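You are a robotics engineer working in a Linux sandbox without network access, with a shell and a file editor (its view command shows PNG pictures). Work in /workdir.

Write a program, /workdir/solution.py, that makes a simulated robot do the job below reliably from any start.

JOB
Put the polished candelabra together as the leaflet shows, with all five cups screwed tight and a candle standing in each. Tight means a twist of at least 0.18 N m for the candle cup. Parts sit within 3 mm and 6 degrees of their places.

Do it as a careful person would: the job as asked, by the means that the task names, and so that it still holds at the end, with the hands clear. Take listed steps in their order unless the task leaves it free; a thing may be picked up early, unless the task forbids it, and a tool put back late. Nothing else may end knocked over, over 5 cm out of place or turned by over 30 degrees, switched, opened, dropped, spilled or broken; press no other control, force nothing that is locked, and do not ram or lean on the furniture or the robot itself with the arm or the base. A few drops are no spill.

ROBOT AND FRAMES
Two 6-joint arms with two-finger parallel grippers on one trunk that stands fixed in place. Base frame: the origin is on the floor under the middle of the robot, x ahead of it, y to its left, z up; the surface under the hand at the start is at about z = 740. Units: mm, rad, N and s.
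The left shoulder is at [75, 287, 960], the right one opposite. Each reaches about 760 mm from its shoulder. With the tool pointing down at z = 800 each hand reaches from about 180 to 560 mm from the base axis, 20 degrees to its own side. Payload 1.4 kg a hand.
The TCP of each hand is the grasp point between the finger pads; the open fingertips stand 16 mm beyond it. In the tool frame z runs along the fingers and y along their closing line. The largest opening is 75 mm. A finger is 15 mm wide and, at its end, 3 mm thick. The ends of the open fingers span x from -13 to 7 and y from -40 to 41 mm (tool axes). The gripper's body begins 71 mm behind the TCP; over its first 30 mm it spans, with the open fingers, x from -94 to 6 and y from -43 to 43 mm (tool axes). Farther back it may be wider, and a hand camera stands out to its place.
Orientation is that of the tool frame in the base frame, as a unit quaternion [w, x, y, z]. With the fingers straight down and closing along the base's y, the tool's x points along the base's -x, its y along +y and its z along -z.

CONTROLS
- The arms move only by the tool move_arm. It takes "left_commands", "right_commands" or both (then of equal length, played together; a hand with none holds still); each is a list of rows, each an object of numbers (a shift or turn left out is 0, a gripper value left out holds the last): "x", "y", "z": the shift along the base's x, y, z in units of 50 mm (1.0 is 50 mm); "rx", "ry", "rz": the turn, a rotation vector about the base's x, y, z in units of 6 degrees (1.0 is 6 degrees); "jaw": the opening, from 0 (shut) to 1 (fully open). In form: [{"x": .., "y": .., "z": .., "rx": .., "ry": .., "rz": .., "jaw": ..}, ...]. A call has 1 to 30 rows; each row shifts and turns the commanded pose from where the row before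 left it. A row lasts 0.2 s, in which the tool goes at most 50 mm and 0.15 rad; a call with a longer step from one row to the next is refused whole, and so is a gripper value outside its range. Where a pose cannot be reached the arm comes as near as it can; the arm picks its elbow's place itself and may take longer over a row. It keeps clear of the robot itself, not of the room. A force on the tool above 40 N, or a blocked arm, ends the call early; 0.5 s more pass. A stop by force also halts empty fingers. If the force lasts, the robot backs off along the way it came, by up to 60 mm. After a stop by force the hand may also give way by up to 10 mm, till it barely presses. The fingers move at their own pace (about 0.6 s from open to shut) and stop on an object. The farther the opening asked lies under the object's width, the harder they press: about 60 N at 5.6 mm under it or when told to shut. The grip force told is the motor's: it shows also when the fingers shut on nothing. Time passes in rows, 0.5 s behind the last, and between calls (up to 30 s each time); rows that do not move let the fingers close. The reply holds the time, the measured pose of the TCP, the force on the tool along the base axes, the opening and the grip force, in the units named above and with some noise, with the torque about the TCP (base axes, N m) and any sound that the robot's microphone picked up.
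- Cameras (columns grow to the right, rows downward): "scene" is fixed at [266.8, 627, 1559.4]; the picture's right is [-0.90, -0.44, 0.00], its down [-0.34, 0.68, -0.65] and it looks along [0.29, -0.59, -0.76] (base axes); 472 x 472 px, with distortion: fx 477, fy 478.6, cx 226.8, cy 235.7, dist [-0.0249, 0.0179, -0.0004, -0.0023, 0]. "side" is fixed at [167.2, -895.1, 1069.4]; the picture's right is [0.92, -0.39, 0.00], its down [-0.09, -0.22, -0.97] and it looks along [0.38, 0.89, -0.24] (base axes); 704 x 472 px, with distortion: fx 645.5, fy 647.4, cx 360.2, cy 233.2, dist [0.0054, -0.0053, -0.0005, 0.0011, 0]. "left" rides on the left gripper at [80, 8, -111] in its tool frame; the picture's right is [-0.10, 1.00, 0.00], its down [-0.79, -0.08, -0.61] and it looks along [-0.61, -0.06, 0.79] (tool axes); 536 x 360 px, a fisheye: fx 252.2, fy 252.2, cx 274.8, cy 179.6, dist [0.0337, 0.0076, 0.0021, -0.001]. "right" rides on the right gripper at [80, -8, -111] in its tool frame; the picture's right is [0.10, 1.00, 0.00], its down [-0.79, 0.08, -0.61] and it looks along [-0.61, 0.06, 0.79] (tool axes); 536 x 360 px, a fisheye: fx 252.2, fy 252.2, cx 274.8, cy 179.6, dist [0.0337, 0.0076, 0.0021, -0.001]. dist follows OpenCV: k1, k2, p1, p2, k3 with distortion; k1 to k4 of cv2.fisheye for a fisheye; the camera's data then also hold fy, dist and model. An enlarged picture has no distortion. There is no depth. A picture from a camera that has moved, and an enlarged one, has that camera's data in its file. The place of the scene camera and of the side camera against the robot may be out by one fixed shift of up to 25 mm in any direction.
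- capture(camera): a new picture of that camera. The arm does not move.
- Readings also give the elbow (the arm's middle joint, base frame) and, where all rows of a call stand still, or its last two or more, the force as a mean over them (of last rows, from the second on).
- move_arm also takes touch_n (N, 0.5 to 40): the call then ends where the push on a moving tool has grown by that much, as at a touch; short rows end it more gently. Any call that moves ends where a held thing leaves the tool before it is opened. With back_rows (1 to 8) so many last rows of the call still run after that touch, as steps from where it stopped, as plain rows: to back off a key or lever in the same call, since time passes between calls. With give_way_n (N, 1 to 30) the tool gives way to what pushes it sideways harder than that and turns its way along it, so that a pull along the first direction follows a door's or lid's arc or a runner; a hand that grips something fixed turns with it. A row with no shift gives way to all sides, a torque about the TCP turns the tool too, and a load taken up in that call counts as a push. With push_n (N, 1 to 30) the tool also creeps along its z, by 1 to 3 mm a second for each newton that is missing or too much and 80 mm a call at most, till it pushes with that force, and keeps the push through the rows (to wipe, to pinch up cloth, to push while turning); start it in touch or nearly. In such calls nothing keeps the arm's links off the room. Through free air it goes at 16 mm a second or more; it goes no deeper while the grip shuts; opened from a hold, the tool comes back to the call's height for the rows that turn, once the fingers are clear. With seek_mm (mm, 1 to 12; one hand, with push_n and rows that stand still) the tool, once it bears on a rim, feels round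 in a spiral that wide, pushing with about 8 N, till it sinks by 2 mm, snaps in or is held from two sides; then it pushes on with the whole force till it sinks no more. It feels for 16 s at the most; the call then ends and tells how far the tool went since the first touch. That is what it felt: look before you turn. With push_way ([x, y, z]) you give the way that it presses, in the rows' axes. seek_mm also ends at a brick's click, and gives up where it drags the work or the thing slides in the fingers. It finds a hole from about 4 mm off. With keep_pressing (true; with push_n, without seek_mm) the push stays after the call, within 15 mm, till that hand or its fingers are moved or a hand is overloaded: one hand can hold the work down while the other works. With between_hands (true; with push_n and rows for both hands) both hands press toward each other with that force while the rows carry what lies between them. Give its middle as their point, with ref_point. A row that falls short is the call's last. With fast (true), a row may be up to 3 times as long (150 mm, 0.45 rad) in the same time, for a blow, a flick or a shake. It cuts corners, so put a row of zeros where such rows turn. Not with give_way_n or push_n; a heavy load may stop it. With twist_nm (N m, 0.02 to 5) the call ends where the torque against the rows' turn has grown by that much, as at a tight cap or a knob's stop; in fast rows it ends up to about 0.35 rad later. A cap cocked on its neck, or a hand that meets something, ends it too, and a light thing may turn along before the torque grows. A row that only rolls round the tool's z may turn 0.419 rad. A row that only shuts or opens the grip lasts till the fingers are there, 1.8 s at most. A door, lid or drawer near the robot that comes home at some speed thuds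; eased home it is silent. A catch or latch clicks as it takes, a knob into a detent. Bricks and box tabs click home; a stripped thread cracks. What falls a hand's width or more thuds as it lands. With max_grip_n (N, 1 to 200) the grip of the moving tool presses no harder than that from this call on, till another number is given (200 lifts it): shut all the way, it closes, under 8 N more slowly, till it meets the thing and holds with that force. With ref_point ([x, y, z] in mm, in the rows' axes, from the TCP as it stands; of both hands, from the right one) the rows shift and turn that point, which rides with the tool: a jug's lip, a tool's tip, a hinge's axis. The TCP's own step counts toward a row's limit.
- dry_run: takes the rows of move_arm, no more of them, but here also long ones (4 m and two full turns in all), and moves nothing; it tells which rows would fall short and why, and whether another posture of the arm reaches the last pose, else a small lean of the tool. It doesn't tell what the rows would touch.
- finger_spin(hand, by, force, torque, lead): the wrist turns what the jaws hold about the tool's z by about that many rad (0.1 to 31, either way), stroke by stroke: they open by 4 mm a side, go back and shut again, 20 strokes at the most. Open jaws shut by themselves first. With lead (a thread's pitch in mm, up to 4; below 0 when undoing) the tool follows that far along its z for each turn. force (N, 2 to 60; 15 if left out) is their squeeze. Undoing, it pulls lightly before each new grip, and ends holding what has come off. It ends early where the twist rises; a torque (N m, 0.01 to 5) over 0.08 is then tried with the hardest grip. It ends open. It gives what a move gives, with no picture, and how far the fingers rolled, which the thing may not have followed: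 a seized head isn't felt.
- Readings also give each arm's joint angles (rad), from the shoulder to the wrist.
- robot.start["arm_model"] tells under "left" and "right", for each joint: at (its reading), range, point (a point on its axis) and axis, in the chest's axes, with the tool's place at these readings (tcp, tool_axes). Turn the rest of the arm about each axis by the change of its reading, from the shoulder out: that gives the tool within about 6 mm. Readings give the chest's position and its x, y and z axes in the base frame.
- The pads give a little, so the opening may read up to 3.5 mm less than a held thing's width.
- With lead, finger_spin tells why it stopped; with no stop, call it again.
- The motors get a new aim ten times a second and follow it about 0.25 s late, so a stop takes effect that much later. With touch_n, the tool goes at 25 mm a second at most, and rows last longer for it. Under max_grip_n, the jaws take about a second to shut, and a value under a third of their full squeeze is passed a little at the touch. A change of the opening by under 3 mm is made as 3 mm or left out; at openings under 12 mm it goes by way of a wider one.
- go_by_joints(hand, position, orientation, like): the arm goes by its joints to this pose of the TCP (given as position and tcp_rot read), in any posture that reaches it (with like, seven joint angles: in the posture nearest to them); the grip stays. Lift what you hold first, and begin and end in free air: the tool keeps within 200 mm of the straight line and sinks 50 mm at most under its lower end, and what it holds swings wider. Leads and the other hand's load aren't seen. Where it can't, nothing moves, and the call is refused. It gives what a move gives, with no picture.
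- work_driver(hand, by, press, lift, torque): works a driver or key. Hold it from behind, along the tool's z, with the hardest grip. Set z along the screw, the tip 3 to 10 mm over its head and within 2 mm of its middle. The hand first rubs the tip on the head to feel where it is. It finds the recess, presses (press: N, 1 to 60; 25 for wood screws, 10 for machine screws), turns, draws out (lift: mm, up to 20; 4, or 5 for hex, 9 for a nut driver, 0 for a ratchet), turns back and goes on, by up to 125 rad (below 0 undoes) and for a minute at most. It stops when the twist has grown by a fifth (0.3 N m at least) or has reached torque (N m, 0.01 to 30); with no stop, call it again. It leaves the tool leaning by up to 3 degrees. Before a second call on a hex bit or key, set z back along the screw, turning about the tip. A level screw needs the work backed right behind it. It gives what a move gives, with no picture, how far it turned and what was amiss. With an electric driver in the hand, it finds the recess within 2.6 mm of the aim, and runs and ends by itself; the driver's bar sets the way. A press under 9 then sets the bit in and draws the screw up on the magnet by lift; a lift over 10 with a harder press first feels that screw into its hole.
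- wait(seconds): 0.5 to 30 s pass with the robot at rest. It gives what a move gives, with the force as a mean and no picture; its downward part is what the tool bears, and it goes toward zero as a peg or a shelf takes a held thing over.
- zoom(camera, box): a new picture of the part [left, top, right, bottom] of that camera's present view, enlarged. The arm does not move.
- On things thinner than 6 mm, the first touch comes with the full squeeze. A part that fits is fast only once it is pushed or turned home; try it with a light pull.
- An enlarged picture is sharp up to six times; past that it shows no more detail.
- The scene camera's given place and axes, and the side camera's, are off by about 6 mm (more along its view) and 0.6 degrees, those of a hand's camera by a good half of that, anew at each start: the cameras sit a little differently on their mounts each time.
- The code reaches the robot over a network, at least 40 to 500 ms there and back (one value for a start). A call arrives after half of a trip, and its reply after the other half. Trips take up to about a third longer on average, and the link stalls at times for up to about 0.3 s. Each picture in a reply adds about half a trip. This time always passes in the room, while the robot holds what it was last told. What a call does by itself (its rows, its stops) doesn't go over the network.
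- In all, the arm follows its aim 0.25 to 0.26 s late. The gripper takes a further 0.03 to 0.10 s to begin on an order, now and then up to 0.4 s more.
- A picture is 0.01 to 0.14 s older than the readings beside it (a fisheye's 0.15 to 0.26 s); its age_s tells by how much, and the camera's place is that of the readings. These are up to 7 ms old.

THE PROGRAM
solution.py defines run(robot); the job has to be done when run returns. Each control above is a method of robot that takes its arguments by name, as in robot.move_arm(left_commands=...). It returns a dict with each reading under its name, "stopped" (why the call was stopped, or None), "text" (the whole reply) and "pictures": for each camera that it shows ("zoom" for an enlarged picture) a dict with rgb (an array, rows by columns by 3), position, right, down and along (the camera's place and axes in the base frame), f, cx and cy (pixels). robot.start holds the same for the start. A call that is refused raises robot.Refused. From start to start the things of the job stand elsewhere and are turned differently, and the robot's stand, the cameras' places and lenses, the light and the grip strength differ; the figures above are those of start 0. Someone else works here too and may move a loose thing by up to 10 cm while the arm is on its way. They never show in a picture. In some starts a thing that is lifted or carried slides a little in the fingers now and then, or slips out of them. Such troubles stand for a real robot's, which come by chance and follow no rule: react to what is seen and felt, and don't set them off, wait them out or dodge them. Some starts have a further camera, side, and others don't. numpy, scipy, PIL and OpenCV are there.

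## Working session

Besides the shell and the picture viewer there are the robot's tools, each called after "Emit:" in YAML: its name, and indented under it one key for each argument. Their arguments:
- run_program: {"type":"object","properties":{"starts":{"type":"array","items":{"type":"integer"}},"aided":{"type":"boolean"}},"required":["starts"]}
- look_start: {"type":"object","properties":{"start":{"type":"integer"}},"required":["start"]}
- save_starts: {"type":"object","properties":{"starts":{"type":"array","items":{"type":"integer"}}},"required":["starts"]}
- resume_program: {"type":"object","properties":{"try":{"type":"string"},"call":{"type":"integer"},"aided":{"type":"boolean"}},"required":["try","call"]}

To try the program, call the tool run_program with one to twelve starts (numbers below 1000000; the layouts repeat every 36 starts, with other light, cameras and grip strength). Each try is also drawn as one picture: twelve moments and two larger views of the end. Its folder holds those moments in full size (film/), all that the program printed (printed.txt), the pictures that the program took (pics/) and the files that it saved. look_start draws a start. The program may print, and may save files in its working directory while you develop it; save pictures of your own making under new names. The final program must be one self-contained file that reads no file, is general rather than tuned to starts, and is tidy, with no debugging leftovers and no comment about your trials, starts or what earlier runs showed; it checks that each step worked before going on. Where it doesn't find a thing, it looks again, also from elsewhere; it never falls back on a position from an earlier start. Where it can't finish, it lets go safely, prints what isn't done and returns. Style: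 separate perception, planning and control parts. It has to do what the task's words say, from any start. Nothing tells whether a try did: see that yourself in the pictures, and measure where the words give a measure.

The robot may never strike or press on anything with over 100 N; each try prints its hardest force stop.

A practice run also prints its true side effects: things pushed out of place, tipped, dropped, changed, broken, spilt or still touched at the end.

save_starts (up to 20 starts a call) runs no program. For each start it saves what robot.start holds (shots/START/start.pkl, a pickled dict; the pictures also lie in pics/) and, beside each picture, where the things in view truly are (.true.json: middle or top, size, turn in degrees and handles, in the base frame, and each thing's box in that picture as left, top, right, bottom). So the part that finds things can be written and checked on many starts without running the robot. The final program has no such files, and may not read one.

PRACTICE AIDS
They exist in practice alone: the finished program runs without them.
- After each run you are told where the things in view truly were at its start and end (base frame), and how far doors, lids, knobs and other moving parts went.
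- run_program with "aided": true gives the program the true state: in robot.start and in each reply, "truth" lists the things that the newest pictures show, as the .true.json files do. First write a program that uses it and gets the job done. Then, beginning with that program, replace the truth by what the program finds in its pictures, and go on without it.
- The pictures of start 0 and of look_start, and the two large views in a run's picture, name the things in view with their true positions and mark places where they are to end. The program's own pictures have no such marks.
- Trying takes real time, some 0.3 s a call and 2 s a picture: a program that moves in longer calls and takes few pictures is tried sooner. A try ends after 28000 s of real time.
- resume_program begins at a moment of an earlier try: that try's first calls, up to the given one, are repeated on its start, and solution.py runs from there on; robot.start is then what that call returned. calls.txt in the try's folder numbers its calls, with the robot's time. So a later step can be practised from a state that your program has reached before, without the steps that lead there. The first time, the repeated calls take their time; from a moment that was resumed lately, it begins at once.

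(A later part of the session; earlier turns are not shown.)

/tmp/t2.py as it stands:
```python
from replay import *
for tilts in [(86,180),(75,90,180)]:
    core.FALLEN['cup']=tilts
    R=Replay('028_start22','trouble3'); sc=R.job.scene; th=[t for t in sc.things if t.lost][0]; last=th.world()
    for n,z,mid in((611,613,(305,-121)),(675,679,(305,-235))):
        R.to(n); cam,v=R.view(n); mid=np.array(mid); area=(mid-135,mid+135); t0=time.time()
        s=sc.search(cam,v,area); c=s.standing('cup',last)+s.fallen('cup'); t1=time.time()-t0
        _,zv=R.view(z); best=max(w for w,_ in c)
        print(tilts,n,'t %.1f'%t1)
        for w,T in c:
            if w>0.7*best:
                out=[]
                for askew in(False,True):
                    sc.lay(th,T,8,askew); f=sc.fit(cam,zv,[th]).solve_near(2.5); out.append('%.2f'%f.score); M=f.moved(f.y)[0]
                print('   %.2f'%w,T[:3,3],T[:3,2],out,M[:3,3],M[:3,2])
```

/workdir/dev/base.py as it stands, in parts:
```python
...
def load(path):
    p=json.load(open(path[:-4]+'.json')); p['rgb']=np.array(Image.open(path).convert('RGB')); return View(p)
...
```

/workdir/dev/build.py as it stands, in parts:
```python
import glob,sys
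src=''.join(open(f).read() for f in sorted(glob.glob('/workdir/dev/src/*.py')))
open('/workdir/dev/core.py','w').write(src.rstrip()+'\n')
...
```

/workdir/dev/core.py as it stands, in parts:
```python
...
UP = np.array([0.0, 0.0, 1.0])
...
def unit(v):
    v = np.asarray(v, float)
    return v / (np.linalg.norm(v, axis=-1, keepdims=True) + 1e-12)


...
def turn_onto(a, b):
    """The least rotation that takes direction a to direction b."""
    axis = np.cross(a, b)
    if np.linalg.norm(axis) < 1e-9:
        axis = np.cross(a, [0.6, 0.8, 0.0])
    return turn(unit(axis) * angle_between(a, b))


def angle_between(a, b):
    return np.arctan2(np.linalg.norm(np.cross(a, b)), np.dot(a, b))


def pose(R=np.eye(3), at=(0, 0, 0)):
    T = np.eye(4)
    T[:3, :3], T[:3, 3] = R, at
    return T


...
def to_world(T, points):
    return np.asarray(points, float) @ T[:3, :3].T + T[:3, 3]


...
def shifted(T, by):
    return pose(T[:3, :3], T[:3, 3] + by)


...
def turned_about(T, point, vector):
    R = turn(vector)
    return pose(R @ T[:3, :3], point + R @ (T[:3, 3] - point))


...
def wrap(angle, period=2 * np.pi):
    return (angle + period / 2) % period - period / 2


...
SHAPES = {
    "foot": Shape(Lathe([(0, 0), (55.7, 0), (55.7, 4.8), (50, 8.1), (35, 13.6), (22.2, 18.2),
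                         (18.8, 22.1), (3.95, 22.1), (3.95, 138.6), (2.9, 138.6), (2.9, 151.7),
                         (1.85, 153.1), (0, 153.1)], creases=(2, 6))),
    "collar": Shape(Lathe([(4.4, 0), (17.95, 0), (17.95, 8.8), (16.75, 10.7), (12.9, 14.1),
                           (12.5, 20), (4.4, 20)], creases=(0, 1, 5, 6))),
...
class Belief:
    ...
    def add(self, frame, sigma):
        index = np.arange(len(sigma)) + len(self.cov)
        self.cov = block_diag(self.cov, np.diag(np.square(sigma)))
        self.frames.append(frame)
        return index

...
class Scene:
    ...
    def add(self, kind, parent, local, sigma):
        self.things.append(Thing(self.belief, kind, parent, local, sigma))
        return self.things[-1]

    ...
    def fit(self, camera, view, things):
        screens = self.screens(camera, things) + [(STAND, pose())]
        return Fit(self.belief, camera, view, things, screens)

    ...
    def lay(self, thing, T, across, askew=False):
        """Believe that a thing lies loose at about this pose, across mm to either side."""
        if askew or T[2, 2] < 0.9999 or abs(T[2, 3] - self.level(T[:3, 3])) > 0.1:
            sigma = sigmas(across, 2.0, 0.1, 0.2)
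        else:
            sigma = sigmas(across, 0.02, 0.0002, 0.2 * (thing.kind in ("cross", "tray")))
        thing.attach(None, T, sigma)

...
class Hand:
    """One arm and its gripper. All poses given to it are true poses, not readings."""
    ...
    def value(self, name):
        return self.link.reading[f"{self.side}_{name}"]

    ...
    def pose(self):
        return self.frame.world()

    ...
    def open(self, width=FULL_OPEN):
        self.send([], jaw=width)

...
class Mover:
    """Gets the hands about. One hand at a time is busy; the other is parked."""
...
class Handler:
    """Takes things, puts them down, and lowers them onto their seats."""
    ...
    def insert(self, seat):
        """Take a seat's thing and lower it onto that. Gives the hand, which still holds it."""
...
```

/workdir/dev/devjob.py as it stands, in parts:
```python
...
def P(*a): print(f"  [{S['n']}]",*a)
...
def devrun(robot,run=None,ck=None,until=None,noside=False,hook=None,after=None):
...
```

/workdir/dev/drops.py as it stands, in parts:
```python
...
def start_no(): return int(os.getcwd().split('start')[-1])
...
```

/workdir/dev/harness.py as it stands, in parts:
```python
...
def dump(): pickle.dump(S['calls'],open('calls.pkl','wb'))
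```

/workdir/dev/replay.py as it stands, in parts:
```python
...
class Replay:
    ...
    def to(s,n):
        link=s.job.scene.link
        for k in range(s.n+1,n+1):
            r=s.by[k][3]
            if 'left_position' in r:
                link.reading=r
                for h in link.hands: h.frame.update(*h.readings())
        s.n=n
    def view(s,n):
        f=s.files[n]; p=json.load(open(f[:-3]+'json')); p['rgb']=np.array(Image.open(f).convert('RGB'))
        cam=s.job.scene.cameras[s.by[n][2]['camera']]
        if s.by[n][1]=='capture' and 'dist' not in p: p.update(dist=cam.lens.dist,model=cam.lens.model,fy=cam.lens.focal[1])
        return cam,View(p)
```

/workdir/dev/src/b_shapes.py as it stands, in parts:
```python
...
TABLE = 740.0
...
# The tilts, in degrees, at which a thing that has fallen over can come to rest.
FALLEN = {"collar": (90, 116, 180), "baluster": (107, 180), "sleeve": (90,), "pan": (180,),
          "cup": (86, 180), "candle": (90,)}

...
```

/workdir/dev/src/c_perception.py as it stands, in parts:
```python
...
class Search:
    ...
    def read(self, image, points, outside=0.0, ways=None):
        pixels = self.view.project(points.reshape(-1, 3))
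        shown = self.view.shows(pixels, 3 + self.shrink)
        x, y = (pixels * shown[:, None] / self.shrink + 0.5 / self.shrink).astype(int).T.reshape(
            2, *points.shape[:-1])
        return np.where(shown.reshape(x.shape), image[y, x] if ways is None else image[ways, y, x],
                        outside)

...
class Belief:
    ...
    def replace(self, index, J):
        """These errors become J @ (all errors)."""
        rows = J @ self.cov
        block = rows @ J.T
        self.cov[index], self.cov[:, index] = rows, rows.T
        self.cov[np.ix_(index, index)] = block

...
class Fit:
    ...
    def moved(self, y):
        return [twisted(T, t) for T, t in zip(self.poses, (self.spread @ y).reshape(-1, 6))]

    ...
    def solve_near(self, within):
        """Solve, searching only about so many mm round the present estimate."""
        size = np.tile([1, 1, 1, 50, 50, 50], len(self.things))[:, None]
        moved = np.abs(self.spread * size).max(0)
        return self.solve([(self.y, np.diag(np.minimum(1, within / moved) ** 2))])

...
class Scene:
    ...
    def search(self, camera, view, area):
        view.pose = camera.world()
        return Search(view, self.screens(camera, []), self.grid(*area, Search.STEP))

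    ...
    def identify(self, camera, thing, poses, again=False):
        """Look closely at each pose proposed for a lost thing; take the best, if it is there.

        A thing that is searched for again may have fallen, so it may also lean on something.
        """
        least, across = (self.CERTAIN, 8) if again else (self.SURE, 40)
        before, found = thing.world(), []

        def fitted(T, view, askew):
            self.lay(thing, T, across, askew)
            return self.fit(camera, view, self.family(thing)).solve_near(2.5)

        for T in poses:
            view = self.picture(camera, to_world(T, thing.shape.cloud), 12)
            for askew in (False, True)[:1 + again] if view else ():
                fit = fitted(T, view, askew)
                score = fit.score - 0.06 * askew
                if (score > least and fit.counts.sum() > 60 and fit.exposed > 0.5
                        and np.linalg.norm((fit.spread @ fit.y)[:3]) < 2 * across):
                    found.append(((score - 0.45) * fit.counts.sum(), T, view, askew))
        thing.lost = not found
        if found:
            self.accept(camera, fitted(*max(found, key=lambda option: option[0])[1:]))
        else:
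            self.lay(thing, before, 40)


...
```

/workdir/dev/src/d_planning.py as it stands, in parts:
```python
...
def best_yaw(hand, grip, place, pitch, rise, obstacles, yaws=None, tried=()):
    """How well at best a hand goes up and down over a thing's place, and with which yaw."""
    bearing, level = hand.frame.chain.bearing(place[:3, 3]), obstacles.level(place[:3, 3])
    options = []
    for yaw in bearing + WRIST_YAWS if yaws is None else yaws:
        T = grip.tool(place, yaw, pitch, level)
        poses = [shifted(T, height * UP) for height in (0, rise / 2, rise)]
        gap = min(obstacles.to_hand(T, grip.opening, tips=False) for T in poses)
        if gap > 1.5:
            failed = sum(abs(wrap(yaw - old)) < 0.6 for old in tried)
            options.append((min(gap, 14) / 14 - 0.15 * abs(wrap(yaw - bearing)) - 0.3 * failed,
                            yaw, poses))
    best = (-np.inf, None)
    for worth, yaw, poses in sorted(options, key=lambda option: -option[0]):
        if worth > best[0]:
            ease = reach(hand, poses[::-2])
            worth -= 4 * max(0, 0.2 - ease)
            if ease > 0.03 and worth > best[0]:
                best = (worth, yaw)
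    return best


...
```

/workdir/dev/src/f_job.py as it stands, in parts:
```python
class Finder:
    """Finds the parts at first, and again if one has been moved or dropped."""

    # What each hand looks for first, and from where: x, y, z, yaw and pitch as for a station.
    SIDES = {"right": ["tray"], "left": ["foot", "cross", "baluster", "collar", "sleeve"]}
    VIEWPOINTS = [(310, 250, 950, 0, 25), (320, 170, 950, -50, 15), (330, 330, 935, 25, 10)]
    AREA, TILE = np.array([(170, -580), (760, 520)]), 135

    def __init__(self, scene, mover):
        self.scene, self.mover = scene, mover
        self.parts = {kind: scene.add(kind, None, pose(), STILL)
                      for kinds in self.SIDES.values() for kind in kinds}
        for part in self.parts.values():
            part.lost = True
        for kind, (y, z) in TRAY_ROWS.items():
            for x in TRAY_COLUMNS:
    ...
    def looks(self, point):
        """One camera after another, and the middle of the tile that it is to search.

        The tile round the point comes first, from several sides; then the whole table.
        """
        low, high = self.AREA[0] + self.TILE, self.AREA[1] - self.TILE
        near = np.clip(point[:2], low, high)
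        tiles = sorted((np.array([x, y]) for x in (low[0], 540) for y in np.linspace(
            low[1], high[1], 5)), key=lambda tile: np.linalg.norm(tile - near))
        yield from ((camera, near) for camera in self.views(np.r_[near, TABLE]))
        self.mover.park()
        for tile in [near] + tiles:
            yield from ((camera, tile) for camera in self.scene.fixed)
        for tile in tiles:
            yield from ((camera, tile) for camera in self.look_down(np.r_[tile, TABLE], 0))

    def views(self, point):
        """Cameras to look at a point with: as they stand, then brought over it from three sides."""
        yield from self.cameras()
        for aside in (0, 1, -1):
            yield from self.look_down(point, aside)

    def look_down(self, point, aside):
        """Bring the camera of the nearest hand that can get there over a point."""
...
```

```bash
cd /workdir && echo $PYTHONPATH; sed -i '1s#^#import sys; sys.path.insert(0,"/workdir/dev")\n#' /tmp/t2.py && timeout 300 python3 /tmp/t2.py 2>&1 | head -40
```

```text
(86, 180) 611 t 0.6
   0.53 [ 284. -256.  740.] [0. 0. 1.] ['0.15', '0.16'] [ 287.43 -260.62  740.39] [-0.05 -0.    1.  ]
   0.44 [ 290.12 -273.68  752.59] [-0.17  0.98  0.07] ['0.13', '0.13'] [ 290.8  -274.75  752.13] [-0.25  0.97  0.07]
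   0.44 [ 283.88 -238.32  752.59] [ 0.17 -0.98  0.07] ['0.18', '0.18'] [ 283.84 -243.46  753.19] [ 0.18 -0.98 -0.05]
   0.48 [ 287. -256.  776.] [ 0.  0. -1.] ['0.28', '0.28'] [ 282.71 -248.87  775.94] [ 0.14 -0.25 -0.96]
(86, 180) 675 t 0.7
   0.80 [ 287.   -291.96  752.59] [0.   1.   0.07] ['0.73', '0.73'] [ 289.71 -290.59  749.95] [-0.08  0.95  0.29]
   0.80 [ 287.   -256.04  752.59] [-0.   -1.    0.07] ['0.30', '0.30'] [ 288.47 -253.52  753.11] [-0.01 -1.    0.09]
   0.60 [ 287. -268.  776.] [ 0.  0. -1.] ['0.17', '0.17'] [ 286.22 -271.28  776.79] [ 0.03 -0.06 -1.  ]
(75, 90, 180) 611 t 1.1
   0.53 [ 284. -256.  740.] [0. 0. 1.] ['0.15', '0.16'] [ 287.43 -260.62  740.39] [-0.05 -0.    1.  ]
   0.48 [ 290.02 -273.12  750.05] [-0.17  0.95  0.26] ['0.13', '0.13'] [ 288.27 -272.76  752.14] [-0.14  0.97  0.21]
   0.48 [ 283.98 -238.88  750.05] [ 0.17 -0.95  0.26] ['0.12', '0.12'] [ 282.52 -242.97  750.36] [ 0.23 -0.95  0.22]
   0.41 [ 290.13 -273.73  755.  ] [-0.17  0.98  0.  ] ['0.13', '0.13'] [ 290.38 -273.7   753.69] [-0.25  0.97  0.07]
   0.41 [ 283.87 -238.27  755.  ] [ 0.17 -0.98  0.  ] ['0.20', '0.20'] [ 283.04 -243.26  757.61] [ 0.2  -0.97 -0.15]
   0.48 [ 287. -256.  776.] [ 0.  0. -1.] ['0.28', '0.28'] [ 282.71 -248.87  775.94] [ 0.14 -0.25 -0.96]
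(75, 90, 180) 675 t 1.3
   0.82 [ 287.   -291.39  750.05] [0.   0.97 0.26] ['0.74', '0.74'] [ 289.72 -290.59  749.88] [-0.08  0.95  0.3 ]
   0.82 [ 287.   -256.61  750.05] [-0.   -0.97  0.26] ['0.23', '0.23'] [ 289.3  -255.9   749.55] [-0.06 -0.94  0.34]
   0.79 [ 287. -292.  755.] [0. 1. 0.] ['0.43', '0.43'] [ 286.96 -291.22  760.96] [ 0.06  0.97 -0.23]
   0.79 [ 287. -256.  755.] [-0. -1.  0.] ['0.28', '0.28'] [ 288.19 -253.42  754.3 ] [ 0.   -1.    0.06]
   0.60 [ 287. -268.  776.] [ 0.  0. -1.] ['0.17', '0.17'] [ 286.22 -271.28  776.79] [ 0.03 -0.06 -1.  ]
```

```bash
cd /workdir && cat > /tmp/mk.py <<'E'
import sys; sys.path.insert(0,"/workdir/dev")
from replay import *
import re,os,copy
# collect zooms of fallen things that were identified, with the fitted pose
cases=[]
for d in sorted(glob.glob('runs/02[678]_start*')):
    run=d.split('/')[-1]; L=open(d+'/log.txt').read().split('\n'); ck=None
    for i,l in enumerate(L):
        m=re.match(r'== checkpoint (trouble\d+) after call (\d+)',l)
        if m: ck=m[1]
        m=re.search(r'\[(\d+)\] FOUND (\w+) \[(.*?)\] \[(.*?)\]',l)
        if m and ck:
            ax=np.array(m[4].split(),float)
            if ax[2]<0.95: cases.append((run,ck,int(m[1]),m[2],np.array(m[3].split(),float),ax,re.search(r'by (\w+)',L[i-1])[1]))
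out=[]; seen=set()
for run,ck,n,kind,at,ax,camn in cases:
    key=(run,kind,*np.round(at/15))
    if key in seen or (run=='027_start112') or (run=='028_start18'): continue
    seen.add(key)
    try: R=Replay(run,ck)
    except Exception as e: print(run,ck,e); continue
    if n-R.n>60: continue
    sc=R.job.scene; R.to(n); th=[t for t in sc.things if t.lost and t.kind==kind]
    if not th: continue
    th=th[0]; T=pose(turn_onto(UP,unit(ax)),at); best=None
    k=n
    while R.by[k][1]=='zoom' and R.by[k][2]['camera']==camn and k>n-14:
        cam,v=R.view(k); sc.lay(th,T,8,True); f=sc.fit(cam,v,[th]).solve_near(2.5)
        if best is None or f.score*f.counts.sum()>best[0]: best=(f.score*f.counts.sum(),f.score,k,f.moved(f.y)[0])
        k-=1
    if best and best[1]>0.55: out.append((run,ck,best[2],kind,best[3])); print(run,ck,best[2],kind,camn,'%.2f'%best[1],best[3][:3,2])
out.append(('028_start22','trouble3',679,'cup',pose(turn_onto(UP,unit([-0.08,0.95,0.3])),[289.7,-290.6,749.9])))
pickle.dump(out,open('/tmp/cases.pkl','wb'))
E
timeout 550 python3 /tmp/mk.py 2>&1 | head -40
```

```text
026_start78 trouble5 734 cup scene 0.78 [-0.  0. -1.]
026_start79 trouble1 109 baluster left 0.61 [-0.83  0.48 -0.29]
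026_start79 trouble1 137 baluster left 0.66 [-0.21  0.92 -0.32]
026_start80 trouble3 355 cup scene 0.77 [-0.    0.01 -1.  ]
026_start80 trouble3 378 cup scene 0.77 [ 0.19 -0.98 -0.  ]
026_start80 trouble4 548 cup right 0.63 [-0.88 -0.48 -0.  ]
026_start81 trouble1 80 collar left 0.94 [ 0.01  0.01 -1.  ]
026_start82 trouble1 81 collar left 0.77 [ 0.   -0.01 -1.  ]
026_start82 trouble1 106 collar left 0.66 [-0.39  0.81 -0.43]
026_start82 trouble5 857 candle scene 0.87 [-0.98 -0.17 -0.06]
026_start83 trouble1 233 sleeve scene 0.75 [-0.99  0.16 -0.01]
026_start83 trouble7 569 cup right 0.72 [ 0.93  0.37 -0.  ]
026_start83 trouble7 587 cup right 0.72 [ 0.24  0.97 -0.  ]
026_start83 trouble8 971 candle scene 0.89 [-0.91  0.41  0.01]
026_start83 trouble10 1035 candle right 0.83 [ 0.29 -0.96 -0.03]
027_start114 trouble1 205 sleeve left 0.82 [-0.39  0.92 -0.01]
027_start117 trouble4 307 sleeve left 0.82 [-1.    0.05 -0.  ]
027_start117 trouble7 487 pan scene 0.75 [ 0.16 -0.28 -0.95]
027_start117 trouble10 729 cup right 0.74 [ 0.93  0.36 -0.  ]
027_start117 trouble10 753 cup right 0.72 [0.78 0.56 0.29]
```

```bash
cd /workdir && cat > /tmp/t3.py <<'E'
import sys; sys.path.insert(0,"/workdir/dev")
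from replay import *
cases=pickle.load(open('/tmp/cases.pkl','rb')); rng=np.random.default_rng(1)
tot={}; neg={}
def variants(sc,cam,v,th,T):
    r={}
    def go(T,w):
        sc.lay(th,T,8,True); f=sc.fit(cam,v,[th]).solve_near(w); return f.score,f.moved(f.y)[0]
    r['near2.5']=a=go(T,2.5); b=go(a[1],2.5); r['twice']=max(a,b,key=lambda x:x[0])
    r['near5']=c=go(T,5); d=go(c[1],2.5); r['5then2.5']=max(c,d,key=lambda x:x[0]); r['2.5,5,2.5']=max(a,c,d,key=lambda x:x[0])
    e=go(a[1],5); r['2.5then5']=max(a,e,key=lambda x:x[0])
    return r
for run,ck,n,kind,T0 in cases:
    R=Replay(run,ck); sc=R.job.scene; R.to(n); th=[t for t in sc.things if t.lost and t.kind==kind][0]; cam,v=R.view(n)
    c=to_world(T0,SHAPES[kind].centre); line={}
    for k in range(8):
        T=shifted(turned_about(T0,c,np.r_[rng.normal(0,0.08,2),rng.normal(0,0.12)]),np.r_[rng.normal(0,2.2,2),0])
        for name,(s,M) in variants(sc,cam,v,th,T).items():
            ok=s>0.57 and angle_between(M[:3,2],T0[:3,2])<0.15 and np.linalg.norm(to_world(M,SHAPES[kind].centre)-c)<5
            tot.setdefault(name,[]).append(ok); line[name]=line.get(name,0)+int(ok)
    if abs(T0[2,2])<0.7:
      for ang in (np.pi,np.pi/2):
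        for name,(s,M) in variants(sc,cam,v,th,turned_about(T0,c,ang*UP)).items(): neg.setdefault(name,[]).append(s)
    print(run,kind,cam.name,list(line.values()))
for k in tot: print(k,'%.2f'%np.mean(tot[k]),'neg',np.sort(neg[k])[-5:])
E
timeout 570 python3 /tmp/t3.py 2>&1 | head -40
```

```text
026_start78 cup scene [8, 8, 8, 8, 8, 8]
026_start79 baluster left [8, 8, 8, 8, 8, 8]
026_start79 baluster left [8, 8, 8, 8, 8, 8]
026_start80 cup scene [8, 8, 8, 8, 8, 8]
026_start80 cup scene [8, 8, 8, 8, 8, 8]
026_start80 cup right [8, 8, 8, 8, 8, 8]
026_start81 collar left [8, 8, 8, 8, 8, 8]
026_start82 collar left [8, 8, 8, 8, 8, 8]
026_start82 collar left [8, 8, 8, 8, 8, 8]
026_start82 candle scene [7, 3, 7, 3, 3, 3]
026_start83 sleeve scene [8, 8, 7, 8, 8, 8]
026_start83 cup right [8, 8, 8, 8, 8, 8]
026_start83 cup right [6, 8, 7, 8, 8, 8]
026_start83 candle scene [8, 8, 8, 8, 8, 8]
026_start83 candle right [6, 7, 6, 7, 7, 7]
027_start114 sleeve left [7, 7, 7, 7, 7, 8]
027_start117 sleeve left [5, 7, 5, 7, 7, 7]
027_start117 pan scene [8, 8, 8, 8, 8, 8]
027_start117 cup right [8, 8, 8, 8, 8, 8]
027_start117 cup right [7, 7, 8, 8, 8, 7]
028_start22 cup right [8, 8, 8, 8, 8, 8]
near2.5 0.94 neg [0.69 0.75 0.8  0.82 0.82]
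twice 0.95 neg [0.69 0.75 0.8  0.82 0.83]
near5 0.95 neg [0.69 0.75 0.79 0.82 0.82]
5then2.5 0.95 neg [0.69 0.75 0.8  0.82 0.83]
2.5,5,2.5 0.95 neg [0.69 0.75 0.8  0.82 0.83]
2.5then5 0.95 neg [0.69 0.75 0.8  0.82 0.83]
```

```bash
cd /workdir && python3 - <<'E'
def sub(f,a,b):
    p='/workdir/dev/src/'+f; s=open(p).read(); assert s.count(a)==1,(f,a,s.count(a)); open(p,'w').write(s.replace(a,b))
sub('b_shapes.py','''FALLEN = {"collar": (90, 116, 180), "baluster": (107, 180), "sleeve": (90,), "pan": (180,),
          "cup": (86, 180), "candle": (90,)}''','''FALLEN = {"collar": (90, 116, 180), "baluster": (78, 108, 180), "sleeve": (90,), "pan": (180,),
          "cup": (74, 90, 180), "candle": (90,)}''')
sub('c_perception.py','''                    found.append(((score - 0.45) * fit.counts.sum(), T, view, askew))
''','''                    found.append(((score - 0.45) * fit.counts.sum(), T, view, askew))
                T = fit.moved(fit.y)[0]
''')
sub('f_job.py','''        for tile in tiles:
            yield from ((camera, tile) for camera in self.look_down(np.r_[tile, TABLE], 0))
''','''        for aside, tile in product(self.ASIDES, tiles):
            yield from ((camera, tile) for camera in self.look_down(np.r_[tile, TABLE], aside))
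''')
sub('f_job.py','for aside in (0, 1, -1):','for aside in self.ASIDES:')
sub('f_job.py','''    AREA, TILE = np.array([(170, -580), (760, 520)]), 135
''','''    AREA, TILE, ASIDES = np.array([(170, -580), (760, 520)]), 135, (0, 1, -1)
''')
sub('f_job.py','''        The tile round the point comes first, from several sides; then the whole table.
''','''        The tile round the point comes first, then the whole table; each from several sides.
''')
E
python3 dev/build.py; bash dev/lg.sh 028_start18 266 276 150 | head -12; bash dev/lg.sh 028_start18 341 392 190 | grep -v STOPPED | head -36
```

```text
  [266] TROUBLE Trouble('the sleeve does not go down')
   [269] left sleeve f=1339 score 0.85 n=282 chi=1.6 d=[-0.1  0.3  0.3] [0.4 0.3 0. ]
   [270] left foot+3 f=487 score 0.66 n=827 chi=0.6 d=[-0.2  0.1  0.1] [ 0. -0.  0.]
   [272] scene sleeve+4 f=3551 score 0.76 rest 0.76/468 n=514 chi=0.9 d=[-0.  -0.1 -0.1] [0. 0. 0.]
   [273] side sleeve+4 f=3547 score 0.74 rest 0.71/474 n=587 chi=2.7 d=[ 0.3 -0.4  0.4] [-0.   0.2  0. ]
   [274] left sleeve+4 f=826 score 0.53 rest 0.40/596 n=826 chi=4.0 d=[ 0. -0.  0.] [-0. -0. -0.]
  [274] TROUBLE Trouble('the place of the sleeve does not show')
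   [341] right pan f=1066 score 0.81 n=715 chi=1.0 d=[-0.   0.2  0.4] [ 0.1 -0.3  0. ]
  [341] took pan right pitch 20/20 w 48.3 in hand [ 0.18  0.06 14.82] axis [-0. -0.  1.]
  [343] TROUBLE Trouble('the pan has slipped out of the fingers')
  [345] FIND pan [ 409.29 -129.24  750.  ]
   [350] identify pan by right: False [([409.0, -129.0, 750.0], 1), ([438.0, -194.0, 757.0], 1), ([427.0, -174.0, 750.0], 1), ([427.0, -177.0, 759.0], -1)] [0.03, 0.04, 0.04, 0.04, 0.25, 0.3
   [355] identify pan by scene: False [([409.0, -129.0, 750.0], 1), ([438.0, -194.0, 757.0], 1), ([427.0, -171.0, 750.0], 1), ([430.0, -174.0, 759.0], -1)] [0.08, 0.13, 0.19, 0.19, 0.25, 0.4
   [358] identify pan by side: False [([409.0, -129.0, 750.0], 1), ([438.0, -194.0, 757.0], 1)] [0.11, 0.1, 0.19, 0.19] -> 
   [363] identify pan by right: False [([409.0, -129.0, 750.0], 1), ([438.0, -194.0, 757.0], 1), ([427.0, -177.0, 759.0], -1)] [0.05, 0.05, 0.03, 0.03, 0.57, 0.57] -> 
   [369] right pan f=1159 score 0.65 n=479 chi=3.4 d=[0.7 1.1 2.2] [-14.9 -10.   -7.4]
   [369] identify pan by right: True [([409.0, -129.0, 750.0], 1), ([438.0, -194.0, 757.0], 1), ([427.0, -177.0, 750.0], 1), ([427.0, -177.0, 759.0], -1)] [0.03, 0.03, 0.03, 0.03, 0.33, 0.65
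  [369] FOUND pan [ 427.93 -176.26  753.9 ] [-0.17  0.3   0.94] 
   [371] right pan f=1126 score 0.72 n=775 chi=1.0 d=[-0.6  0.6 -0.2] [-0.3  0.1  0.1]
   [373] right pan f=1081 score 0.66 n=653 chi=0.8 d=[0.2 0.  0.2] [-0.1  0.1 -0. ]
  [378] TROUBLE Trouble('the pan is not between the fingers')
  [380] FIND pan [ 427.52 -175.95  753.85]
   [385] right pan f=1039 score 0.75 n=728 chi=2.3 d=[1.  0.6 2.4] [  1.6 -11.1   0.1]
   [385] identify pan by right: True [([428.0, -176.0, 754.0], 1), ([428.0, -176.0, 754.0], 1), ([431.0, -137.0, 750.0], 1), ([437.0, -137.0, 759.0], -1)] [0.05, 0.05, 0.06, 0.06, 0.2, 0.75,
  [385] FOUND pan [ 431.41 -136.35  752.31] [-0.19 -0.03  0.98] 
   [387] right pan f=1144 score 0.74 n=794 chi=1.5 d=[-0.3 -0.3 -0.7] [0.  0.1 0. ]
   [389] right pan f=1097 score 0.73 n=792 chi=1.0 d=[ 0.3 -0.3 -0.2] [ 0. -0.  0.]
```

```bash
cd /workdir && python3 - <<'E'
def sub(f,a,b):
    p='/workdir/dev/src/'+f; s=open(p).read(); assert s.count(a)==1,(f,a,s.count(a)); open(p,'w').write(s.replace(a,b))
sub('b_shapes.py','''"sleeve": (90,), "pan": (180,),
          "cup": (74, 90, 180),''','''"sleeve": (90,),
          "pan": (16, 180), "cup": (74, 90, 180),''')
sub('d_planning.py','''            failed = sum(abs(wrap(yaw - old)) < 0.6 for old in tried)
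            options.append((min(gap, 14) / 14 - 0.15 * abs(wrap(yaw - bearing)) - 0.3 * failed,
                            yaw, poses))
''','''            failed = sum(abs(wrap(yaw - old)) < 0.6 for old in tried)
            askew = abs(T[:3, 1] @ place[:3, 2])
            cost = 0.15 * abs(wrap(yaw - bearing)) + 0.3 * failed + 3 * askew
            options.append((min(gap, 14) / 14 - cost, yaw, poses))
''')
E
python3 dev/build.py
cat > dev/slips2.py <<'E'
"dev: let things fall in mid-carry, at speed"
from drops import *
def inject(p={},default=0.4):
    rng=np.random.default_rng(start_no()+int(time.time())%1000)
    _pu=Handler.pick_up; _tr=Mover.travel; _pl=Hand.play
    def pick_up(self,thing,*a):
        _pu(self,thing,*a)
        if not getattr(thing,'used',0): thing.used=1; thing.slip=rng.random()<p.get(thing.kind,default)
    def travel(self,hand,goal,jaw=None):
        th=hand.held
        if th and getattr(th,'slip',0): th.slip=0; S['slip']=hand.side
        return _tr(self,hand,goal,jaw)
    def play(self,rows,**o):
        if S.get('slip')==self.side and len(rows)>5:
            S['slip']=None; k=int(min(rng.uniform(1,14),rng.uniform(0.3,0.8)*len(rows)))
            rows=[dict(r) for r in rows[:k+3]]; rows[k]['jaw']=min(1.,(self.value('width')+12)/75)
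            _pl(self,rows,**o); P('INJECT',self.held.kind,'row',k,'near',self.held.at()); return 'stopped: injected'
        return _pl(self,rows,**o)
    Handler.pick_up=pick_up; Mover.travel=travel; Hand.play=play
E
cat > solution.py <<'E'
import sys; sys.path.insert(0,'/workdir/dev')
from slips2 import *
def run(robot):
    inject({'foot':0.15,'candle':0.3})
    devrun(robot,noside=start_no()%2==1)
E
```

```text
(no output)
```

Emit:
run_program:
  starts: [54,55,56,57,58,59]
  aided: true

```text
start 54: the program ran to its end; ended at 256 s after 188 calls; force stops 0; side effects: none; picture: runs/029_start54/film.png
truly, at the start (base frame, mm): candelabra foot middle [560.0, 42.0, 816.0], turned -68.0 degrees; brass collar middle [307.0, 47.0, 750.0], turned -121.0 degrees; brass baluster middle [362.0, 215.0, 761.0], turned -72.0 degrees; brass sleeve middle [296.0, 187.0, 757.0], turned -86.0 degrees; brass arm cross middle [570.0, 307.0, 765.0], turned -40.0 degrees; drip pan middle [449.0, -131.0, 762.0], turned -108.0 degrees; red candle middle [521.0, -154.0, 793.0], turned -108.0 degrees; drip pan middle [429.0, -193.0, 762.0], turned -108.0 degrees; red candle middle [501.0, -216.0, 793.0], turned -108.0 degrees; drip pan middle [409.0, -255.0, 762.0], turned -108.0 degrees; red candle middle [480.0, -278.0, 793.0], turned -108.0 degrees; drip pan middle [389.0, -316.0, 762.0], turned -108.0 degrees; red candle middle [460.0, -340.0, 793.0], turned -108.0 degrees; drip pan middle [369.0, -378.0, 762.0], turned -108.0 degrees; red candle middle [440.0, -401.0, 793.0], turned -108.0 degrees; candle cup middle [378.0, -108.0, 768.0], turned -108.0 degrees
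truly, at the end (base frame, mm): candelabra foot middle [327.0, -14.0, 826.0], turned -93.0 degrees; brass collar middle [305.0, 49.0, 750.0], turned -122.0 degrees; brass baluster middle [362.0, 215.0, 761.0], turned -72.0 degrees; brass sleeve middle [296.0, 187.0, 757.0], turned -86.0 degrees; brass arm cross middle [570.0, 307.0, 765.0], turned -40.0 degrees; drip pan middle [449.0, -131.0, 762.0], turned -108.0 degrees; red candle middle [521.0, -154.0, 793.0], turned -108.0 degrees; drip pan middle [429.0, -193.0, 762.0], turned -108.0 degrees; red candle middle [501.0, -216.0, 793.0], turned -108.0 degrees; drip pan middle [409.0, -255.0, 762.0], turned -108.0 degrees; red candle middle [480.0, -278.0, 793.0], turned -108.0 degrees; drip pan middle [389.0, -316.0, 762.0], turned -108.0 degrees; red candle middle [460.0, -340.0, 793.0], turned -108.0 degrees; drip pan middle [369.0, -378.0, 762.0], turned -108.0 degrees; red candle middle [440.0, -401.0, 793.0], turned -108.0 degrees; candle cup middle [378.0, -108.0, 768.0], turned -108.0 degrees
GAVE UP at standing the foot: the foot is not between the fingers

start 55: the program ran to its end; ended at 920 s after 525 calls; force stops 0; side effects: cand vase was dropped, not set down; cand pan0 was dropped, not set down; cand pan1 was dropped, not set down; cand riser was dropped, not set down; picture: runs/029_start55/film.png
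truly, at the start (base frame, mm): candelabra foot middle [491.0, 53.0, 816.0], turned -99.0 degrees; brass collar middle [375.0, 195.0, 750.0], turned -60.0 degrees; brass baluster middle [292.0, 119.0, 761.0], turned -78.0 degrees; brass sleeve middle [410.0, 255.0, 757.0], turned -91.0 degrees; brass arm cross middle [589.0, 296.0, 765.0], turned -54.0 degrees; drip pan middle [451.0, -86.0, 762.0], turned -85.0 degrees; red candle middle [526.0, -79.0, 793.0], turned -85.0 degrees; drip pan middle [458.0, -150.0, 762.0], turned -85.0 degrees; red candle middle [532.0, -143.0, 793.0], turned -85.0 degrees; drip pan middle [464.0, -215.0, 762.0], turned -85.0 degrees; red candle middle [539.0, -208.0, 793.0], turned -85.0 degrees; drip pan middle [470.0, -280.0, 762.0], turned -85.0 degrees; red candle middle [545.0, -273.0, 793.0], turned -85.0 degrees; drip pan middle [476.0, -345.0, 762.0], turned -85.0 degrees; red candle middle [551.0, -337.0, 793.0], turned -85.0 degrees; candle cup middle [377.0, -93.0, 768.0], turned -85.0 degrees
truly, at the end (base frame, mm): candelabra foot middle [280.0, 13.0, 816.0], turned -126.0 degrees; brass collar middle [280.0, 13.0, 772.0], turned -44.0 degrees; brass baluster middle [280.0, 13.0, 803.0], turned -69.0 degrees; brass sleeve middle [280.0, 13.0, 863.0], turned -136.0 degrees; brass arm cross middle [280.0, 14.0, 830.0], turned -135.0 degrees; drip pan middle [280.0, 13.0, 884.0], turned -132.0 degrees; red candle middle [526.0, -78.0, 793.0], turned -84.0 degrees; drip pan middle [341.0, 73.0, 846.0], turned -45.0 degrees; red candle middle [532.0, -143.0, 793.0], turned -84.0 degrees; drip pan middle [220.0, 73.0, 846.0], turned -28.0 degrees; red candle middle [539.0, -208.0, 793.0], turned -84.0 degrees; drip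 pan middle [340.0, -47.0, 846.0], turned 5.0 degrees; red candle middle [545.0, -273.0, 793.0], turned -84.0 degrees; drip pan middle [219.0, -47.0, 846.0], turned -21.0 degrees; red candle middle [551.0, -337.0, 793.0], turned -84.0 degrees; candle cup middle [359.0, -126.0, 764.0], turned -73.0 degrees
GAVE UP at cup 1 of 5: the cup lies so that no hand can stand it up

start 56: the program ran to its end; ended at 1642 s after 967 calls; force stops 0; side effects: cand collar was dropped, not set down; cand pan2 was dropped, not set down; cand cup3 was dropped, not set down; cand cup2 was dropped, not set down; picture: runs/029_start56/film.png
truly, at the start (base frame, mm): candelabra foot middle [490.0, 44.0, 816.0], turned -86.0 degrees; brass collar middle [336.0, 96.0, 750.0], turned -95.0 degrees; brass baluster middle [382.0, 252.0, 761.0], turned -70.0 degrees; brass sleeve middle [417.0, 188.0, 757.0], turned -91.0 degrees; brass arm cross middle [580.0, 282.0, 765.0], turned -61.0 degrees; drip pan middle [484.0, -92.0, 762.0], turned -76.0 degrees; red candle middle [557.0, -74.0, 793.0], turned -76.0 degrees; drip pan middle [500.0, -155.0, 762.0], turned -76.0 degrees; red candle middle [573.0, -137.0, 793.0], turned -76.0 degrees; drip pan middle [516.0, -218.0, 762.0], turned -76.0 degrees; red candle middle [589.0, -200.0, 793.0], turned -76.0 degrees; drip pan middle [532.0, -281.0, 762.0], turned -76.0 degrees; red candle middle [604.0, -263.0, 793.0], turned -76.0 degrees; drip pan middle [548.0, -344.0, 762.0], turned -76.0 degrees; red candle middle [620.0, -326.0, 793.0], turned -76.0 degrees; candle cup middle [412.0, -110.0, 768.0], turned -76.0 degrees
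truly, at the end (base frame, mm): candelabra foot middle [286.0, -7.0, 816.0], turned -111.0 degrees; brass collar middle [285.0, -8.0, 772.0], turned 51.0 degrees; brass baluster middle [286.0, -7.0, 803.0], turned 99.0 degrees; brass sleeve middle [286.0, -8.0, 863.0], turned -130.0 degrees; brass arm cross middle [286.0, -8.0, 830.0], turned -136.0 degrees; drip pan middle [286.0, -7.0, 884.0], turned -120.0 degrees; red candle middle [347.0, 51.0, 902.0], turned -59.0 degrees; drip pan middle [347.0, 52.0, 846.0], turned -75.0 degrees; red candle middle [227.0, 53.0, 902.0], turned -29.0 degrees; drip pan middle [228.0, 53.0, 846.0], turned -158.0 degrees; red candle middle [557.0, -183.0, 761.0], turned 108.0 degrees; drip pan middle [345.0, -69.0, 846.0], turned 9.0 degrees; red candle middle [605.0, -263.0, 793.0], turned -76.0 degrees; drip pan middle [225.0, -66.0, 846.0], turned 3.0 degrees; red candle middle [620.0, -326.0, 793.0], turned -76.0 degrees; candle cup middle [286.0, -7.0, 901.0], turned -37.0 degrees
GAVE UP at candle 3 of 5: the candle lies so that no hand can stand it up

start 57: the program ran to its end; ended at 1703 s after 917 calls; force stops 0; side effects: none; picture: runs/029_start57/film.png
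truly, at the start (base frame, mm): candelabra foot middle [482.0, 53.0, 816.0], turned -90.0 degrees; brass collar middle [369.0, 56.0, 750.0], turned -125.0 degrees; brass baluster middle [351.0, 154.0, 761.0], turned -97.0 degrees; brass sleeve middle [384.0, 227.0, 757.0], turned -67.0 degrees; brass arm cross middle [567.0, 295.0, 765.0], turned -48.0 degrees; drip pan middle [455.0, -85.0, 762.0], turned -101.0 degrees; red candle middle [528.0, -99.0, 793.0], turned -101.0 degrees; drip pan middle [443.0, -149.0, 762.0], turned -101.0 degrees; red candle middle [516.0, -163.0, 793.0], turned -101.0 degrees; drip pan middle [431.0, -213.0, 762.0], turned -101.0 degrees; red candle middle [504.0, -226.0, 793.0], turned -101.0 degrees; drip pan middle [419.0, -277.0, 762.0], turned -101.0 degrees; red candle middle [492.0, -290.0, 793.0], turned -101.0 degrees; drip pan middle [407.0, -340.0, 762.0], turned -101.0 degrees; red candle middle [480.0, -354.0, 793.0], turned -101.0 degrees; candle cup middle [381.0, -71.0, 768.0], turned -101.0 degrees
truly, at the end (base frame, mm): candelabra foot middle [281.0, 31.0, 816.0], turned -113.0 degrees; brass collar middle [281.0, 30.0, 772.0], turned -106.0 degrees; brass baluster middle [280.0, 31.0, 803.0], turned 147.0 degrees; brass sleeve middle [281.0, 30.0, 863.0], turned -119.0 degrees; brass arm cross middle [281.0, 30.0, 830.0], turned -138.0 degrees; drip pan middle [281.0, 31.0, 884.0], turned -124.0 degrees; red candle middle [344.0, 87.0, 902.0], turned -70.0 degrees; drip pan middle [343.0, 87.0, 846.0], turned -124.0 degrees; red candle middle [224.0, 93.0, 902.0], turned -45.0 degrees; drip pan middle [224.0, 94.0, 846.0], turned 63.0 degrees; red candle middle [339.0, -33.0, 902.0], turned -76.0 degrees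; drip pan middle [338.0, -33.0, 846.0], turned 1.0 degrees; red candle middle [218.0, -27.0, 902.0], turned -50.0 degrees; drip pan middle [218.0, -26.0, 846.0], turned -64.0 degrees; red candle middle [281.0, 30.0, 940.0], turned -50.0 degrees; candle cup middle [344.0, 87.0, 863.0], turned -99.0 degrees
done

start 58: the program ran to its end; ended at 1704 s after 873 calls; force stops 0; side effects: none; picture: runs/029_start58/film.png
truly, at the start (base frame, mm): candelabra foot middle [509.0, 45.0, 816.0], turned -90.0 degrees; brass collar middle [416.0, 192.0, 750.0], turned -93.0 degrees; brass baluster middle [406.0, 258.0, 761.0], turned -90.0 degrees; brass sleeve middle [413.0, 320.0, 757.0], turned -99.0 degrees; brass arm cross middle [581.0, 286.0, 765.0], turned -49.0 degrees; drip pan middle [566.0, -92.0, 762.0], turned -103.0 degrees; red candle middle [639.0, -108.0, 793.0], turned -103.0 degrees; drip pan middle [552.0, -155.0, 762.0], turned -103.0 degrees; red candle middle [625.0, -172.0, 793.0], turned -103.0 degrees; drip pan middle [538.0, -218.0, 762.0], turned -103.0 degrees; red candle middle [611.0, -235.0, 793.0], turned -103.0 degrees; drip pan middle [523.0, -282.0, 762.0], turned -103.0 degrees; red candle middle [596.0, -298.0, 793.0], turned -103.0 degrees; drip pan middle [509.0, -345.0, 762.0], turned -103.0 degrees; red candle middle [582.0, -362.0, 793.0], turned -103.0 degrees; candle cup middle [493.0, -75.0, 768.0], turned -103.0 degrees
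truly, at the end (base frame, mm): candelabra foot middle [287.0, -1.0, 816.0], turned -121.0 degrees; brass collar middle [287.0, -1.0, 772.0], turned -41.0 degrees; brass baluster middle [287.0, -1.0, 803.0], turned 1.0 degrees; brass sleeve middle [288.0, -1.0, 863.0], turned -167.0 degrees; brass arm cross middle [288.0, -1.0, 830.0], turned -136.0 degrees; drip pan middle [287.0, -1.0, 884.0], turned -123.0 degrees; red candle middle [349.0, 59.0, 902.0], turned -72.0 degrees; drip pan middle [349.0, 59.0, 846.0], turned -130.0 degrees; red candle middle [229.0, 61.0, 902.0], turned -51.0 degrees; drip pan middle [228.0, 61.0, 846.0], turned -9.0 degrees; red candle middle [347.0, -62.0, 902.0], turned -68.0 degrees; drip pan middle [346.0, -61.0, 846.0], turned 3.0 degrees; red candle middle [227.0, -60.0, 902.0], turned -56.0 degrees; drip pan middle [226.0, -60.0, 846.0], turned -124.0 degrees; red candle middle [288.0, -1.0, 940.0], turned -53.0 degrees; candle cup middle [287.0, -1.0, 901.0], turned -93.0 degrees
done

start 59: the program ran to its end; ended at 471 s after 338 calls; force stops 0; side effects: none; picture: runs/029_start59/film.png
truly, at the start (base frame, mm): candelabra foot middle [524.0, 62.0, 816.0], turned -89.0 degrees; brass collar middle [421.0, 54.0, 750.0], turned -65.0 degrees; brass baluster middle [391.0, 252.0, 761.0], turned -119.0 degrees; brass sleeve middle [354.0, 341.0, 757.0], turned -92.0 degrees; brass arm cross middle [587.0, 294.0, 765.0], turned -49.0 degrees; drip pan middle [550.0, -135.0, 762.0], turned -91.0 degrees; red candle middle [625.0, -136.0, 793.0], turned -91.0 degrees; drip pan middle [549.0, -200.0, 762.0], turned -91.0 degrees; red candle middle [624.0, -201.0, 793.0], turned -91.0 degrees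; drip pan middle [548.0, -265.0, 762.0], turned -91.0 degrees; red candle middle [623.0, -266.0, 793.0], turned -91.0 degrees; drip pan middle [548.0, -330.0, 762.0], turned -91.0 degrees; red candle middle [623.0, -331.0, 793.0], turned -91.0 degrees; drip pan middle [547.0, -395.0, 762.0], turned -91.0 degrees; red candle middle [622.0, -396.0, 793.0], turned -91.0 degrees; candle cup middle [475.0, -134.0, 768.0], turned -91.0 degrees
truly, at the end (base frame, mm): candelabra foot middle [290.0, 2.0, 816.0], turned -115.0 degrees; brass collar middle [289.0, 1.0, 772.0], turned -65.0 degrees; brass baluster middle [290.0, 2.0, 803.0], turned 107.0 degrees; brass sleeve middle [290.0, 2.0, 863.0], turned 136.0 degrees; brass arm cross middle [289.0, 2.0, 830.0], turned -135.0 degrees; drip pan middle [289.0, 2.0, 884.0], turned -43.0 degrees; red candle middle [625.0, -136.0, 793.0], turned -91.0 degrees; drip pan middle [464.0, -55.0, 744.0], turned 138.0 degrees; red candle middle [624.0, -201.0, 793.0], turned -91.0 degrees; drip pan middle [548.0, -265.0, 762.0], turned -91.0 degrees; red candle middle [623.0, -266.0, 793.0], turned -91.0 degrees; drip pan middle [548.0, -330.0, 762.0], turned -91.0 degrees; red candle middle [623.0, -331.0, 793.0], turned -91.0 degrees; drip pan middle [547.0, -395.0, 762.0], turned -91.0 degrees; red candle middle [622.0, -396.0, 793.0], turned -91.0 degrees; candle cup middle [475.0, -134.0, 768.0], turned -91.0 degrees
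GAVE UP at pan 2 of 5: the pan lies so that no hand can stand it up
```

```bash
cd /workdir; for s in 54 55 56 57 58 59; do echo == $s; grep -h "TROUBLE\|RESCUE\|INJECT\|ASIDE" runs/029_start$s/log.txt | grep -v "slipped out\|go down" | sed 's/TROUBLE Trouble//' | cut -c1-100 | awk '{k=$0; sub(/^ *\[[0-9]+\] */,"",k); k=substr(k,1,16); c[k]++; if(c[k]<=3||k~/INJECT/) print}' | head -16; done
```

```text
== 54
  [62] INJECT foot row 10 near [290.65 -36.04 781.46]
  [77] ('the foot is not between the fingers')
  [90] ('the foot is not between the fingers')
  [103] ('the foot is not between the fingers')
== 55
  [53] INJECT foot row 1 near [446.61  33.48 768.29]
  [111] INJECT baluster row 7 near [282.19  92.19 903.14]
  [144] RESCUE cup [372.43 -92.37 748.51] [-0.    0.01  1.  ]
  [153] INJECT cup row 4 near [ 275.25 -165.95  760.67]
  [178] INJECT cross row 2 near [566.86 232.96 849.17]
  [212] ('the sleeve is not where it was')
  [234] INJECT sleeve row 12 near [334.26  77.4  908.59]
  [273] INJECT pan row 9 near [300.62   0.07 913.56]
  [281] RESCUE pan [353.71   9.85 739.54] [ 0.03 -0.    1.  ]
  [327] INJECT pan row 7 near [388.83 -26.15 874.86]
  [407] INJECT pan row 3 near [ 473.14 -344.03  890.83]
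  [441] RESCUE cup [ 337.88 -131.07  763.77] [ 0.95  0.3  -0.  ]
  [441] ('the cup lies so that no hand can stand it up')
  [450] RESCUE cup [ 338.31 -130.78  763.95] [ 0.96  0.29 -0.  ]
  [450] ('the cup lies so that no hand can stand it up')
  [459] RESCUE cup [ 338.35 -130.03  764.41] [ 0.96  0.29 -0.  ]
== 56
  [76] INJECT collar row 10 near [308.15  48.9  905.12]
  [136] INJECT baluster row 1 near [381.36 254.87 833.09]
  [148] RESCUE baluster [415.25 266.26 766.21] [ 0.87  0.32 -0.38]
  [172] RESCUE baluster [404.78 252.38 766.24] [ 0.32  0.88 -0.36]
  [223] INJECT cross row 3 near [558.9  201.32 872.18]
  [264] INJECT sleeve row 4 near [417.63 192.02 910.9 ]
  [324] INJECT pan row 8 near [397.47 -12.   874.72]
  [369] INJECT pan row 13 near [331.85 -41.94 931.75]
  [603] INJECT cup row 5 near [ 391.37 -210.42  905.53]
  [681] INJECT cup row 10 near [359.23 -91.59 875.2 ]
  [692] RESCUE cup [ 380.41 -167.46  754.64] [-0.98 -0.22 -0.  ]
  [901] INJECT candle row 7 near [ 443.02 -117.65  900.61]
  [908] RESCUE candle [ 515.57 -194.56  762.3 ] [ 0.95  0.31 -0.01]
  [908] ('the candle lies so that no hand can stand it up')
  [915] RESCUE candle [ 515.09 -193.88  763.07] [ 0.95  0.31 -0.01]
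  [915] ('the candle lies so that no hand can stand it up')
== 57
  [115] RESCUE baluster [411.99 111.93 763.27] [ 0.77  0.54 -0.32]
  [140] RESCUE baluster [430.86 149.76 766.22] [-0.   -0.94 -0.35]
  [191] RESCUE cup [374.2  -72.52 748.01] [0.   0.01 1.  ]
  [392] INJECT cup row 6 near [339.79 -87.58 911.7 ]
  [479] ('the cup is not where it was')
  [838] INJECT candle row 1 near [ 485.71 -291.33  848.3 ]
== 58
  [417] INJECT cup row 6 near [415.9  -39.53 876.11]
  [795] INJECT candle row 1 near [ 597.07 -300.14  847.9 ]
== 59
  [71] INJECT collar row 1 near [398.72  42.47 822.66]
  [214] INJECT pan row 10 near [314.86 -13.93 912.27]
  [262] INJECT pan row 9 near [432.56 -46.04 875.25]
  [271] RESCUE pan [465.76 -57.41 748.33] [-0. -0. -1.]
  [271] ('the pan lies so that no hand can stand it up')
  [279] RESCUE pan [465.25 -57.1  747.77] [-0. -0. -1.]
  [279] ('the pan lies so that no hand can stand it up')
  [287] RESCUE pan [464.89 -57.23 748.01] [-0. -0. -1.]
  [287] ('the pan lies so that no hand can stand it up')
  [295] RESCUE pan [465.32 -57.22 748.12] [-0. -0. -1.]
```

```bash
cd /workdir && python3 - <<'E'
import glob,cv2,numpy as np
ims=[]
for s in (54,55,56,59):
    fs=[f for f in sorted(glob.glob(f'/workdir/runs/029_start{s}/ov/*')) if '_id_' not in f]
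    ims.append(cv2.resize(cv2.imread(fs[-1]),(320,320)))
for s in (54,55,56,59):
    fs=sorted(glob.glob(f'/workdir/runs/029_start{s}/film/*'))
    ims.append(cv2.resize(cv2.imread(fs[-1]),(320,320)))
cv2.imwrite('/tmp/ov.png',np.vstack([np.hstack(ims[i:i+4]) for i in range(0,len(ims),4)]))
E
```

```text
(no output)
```

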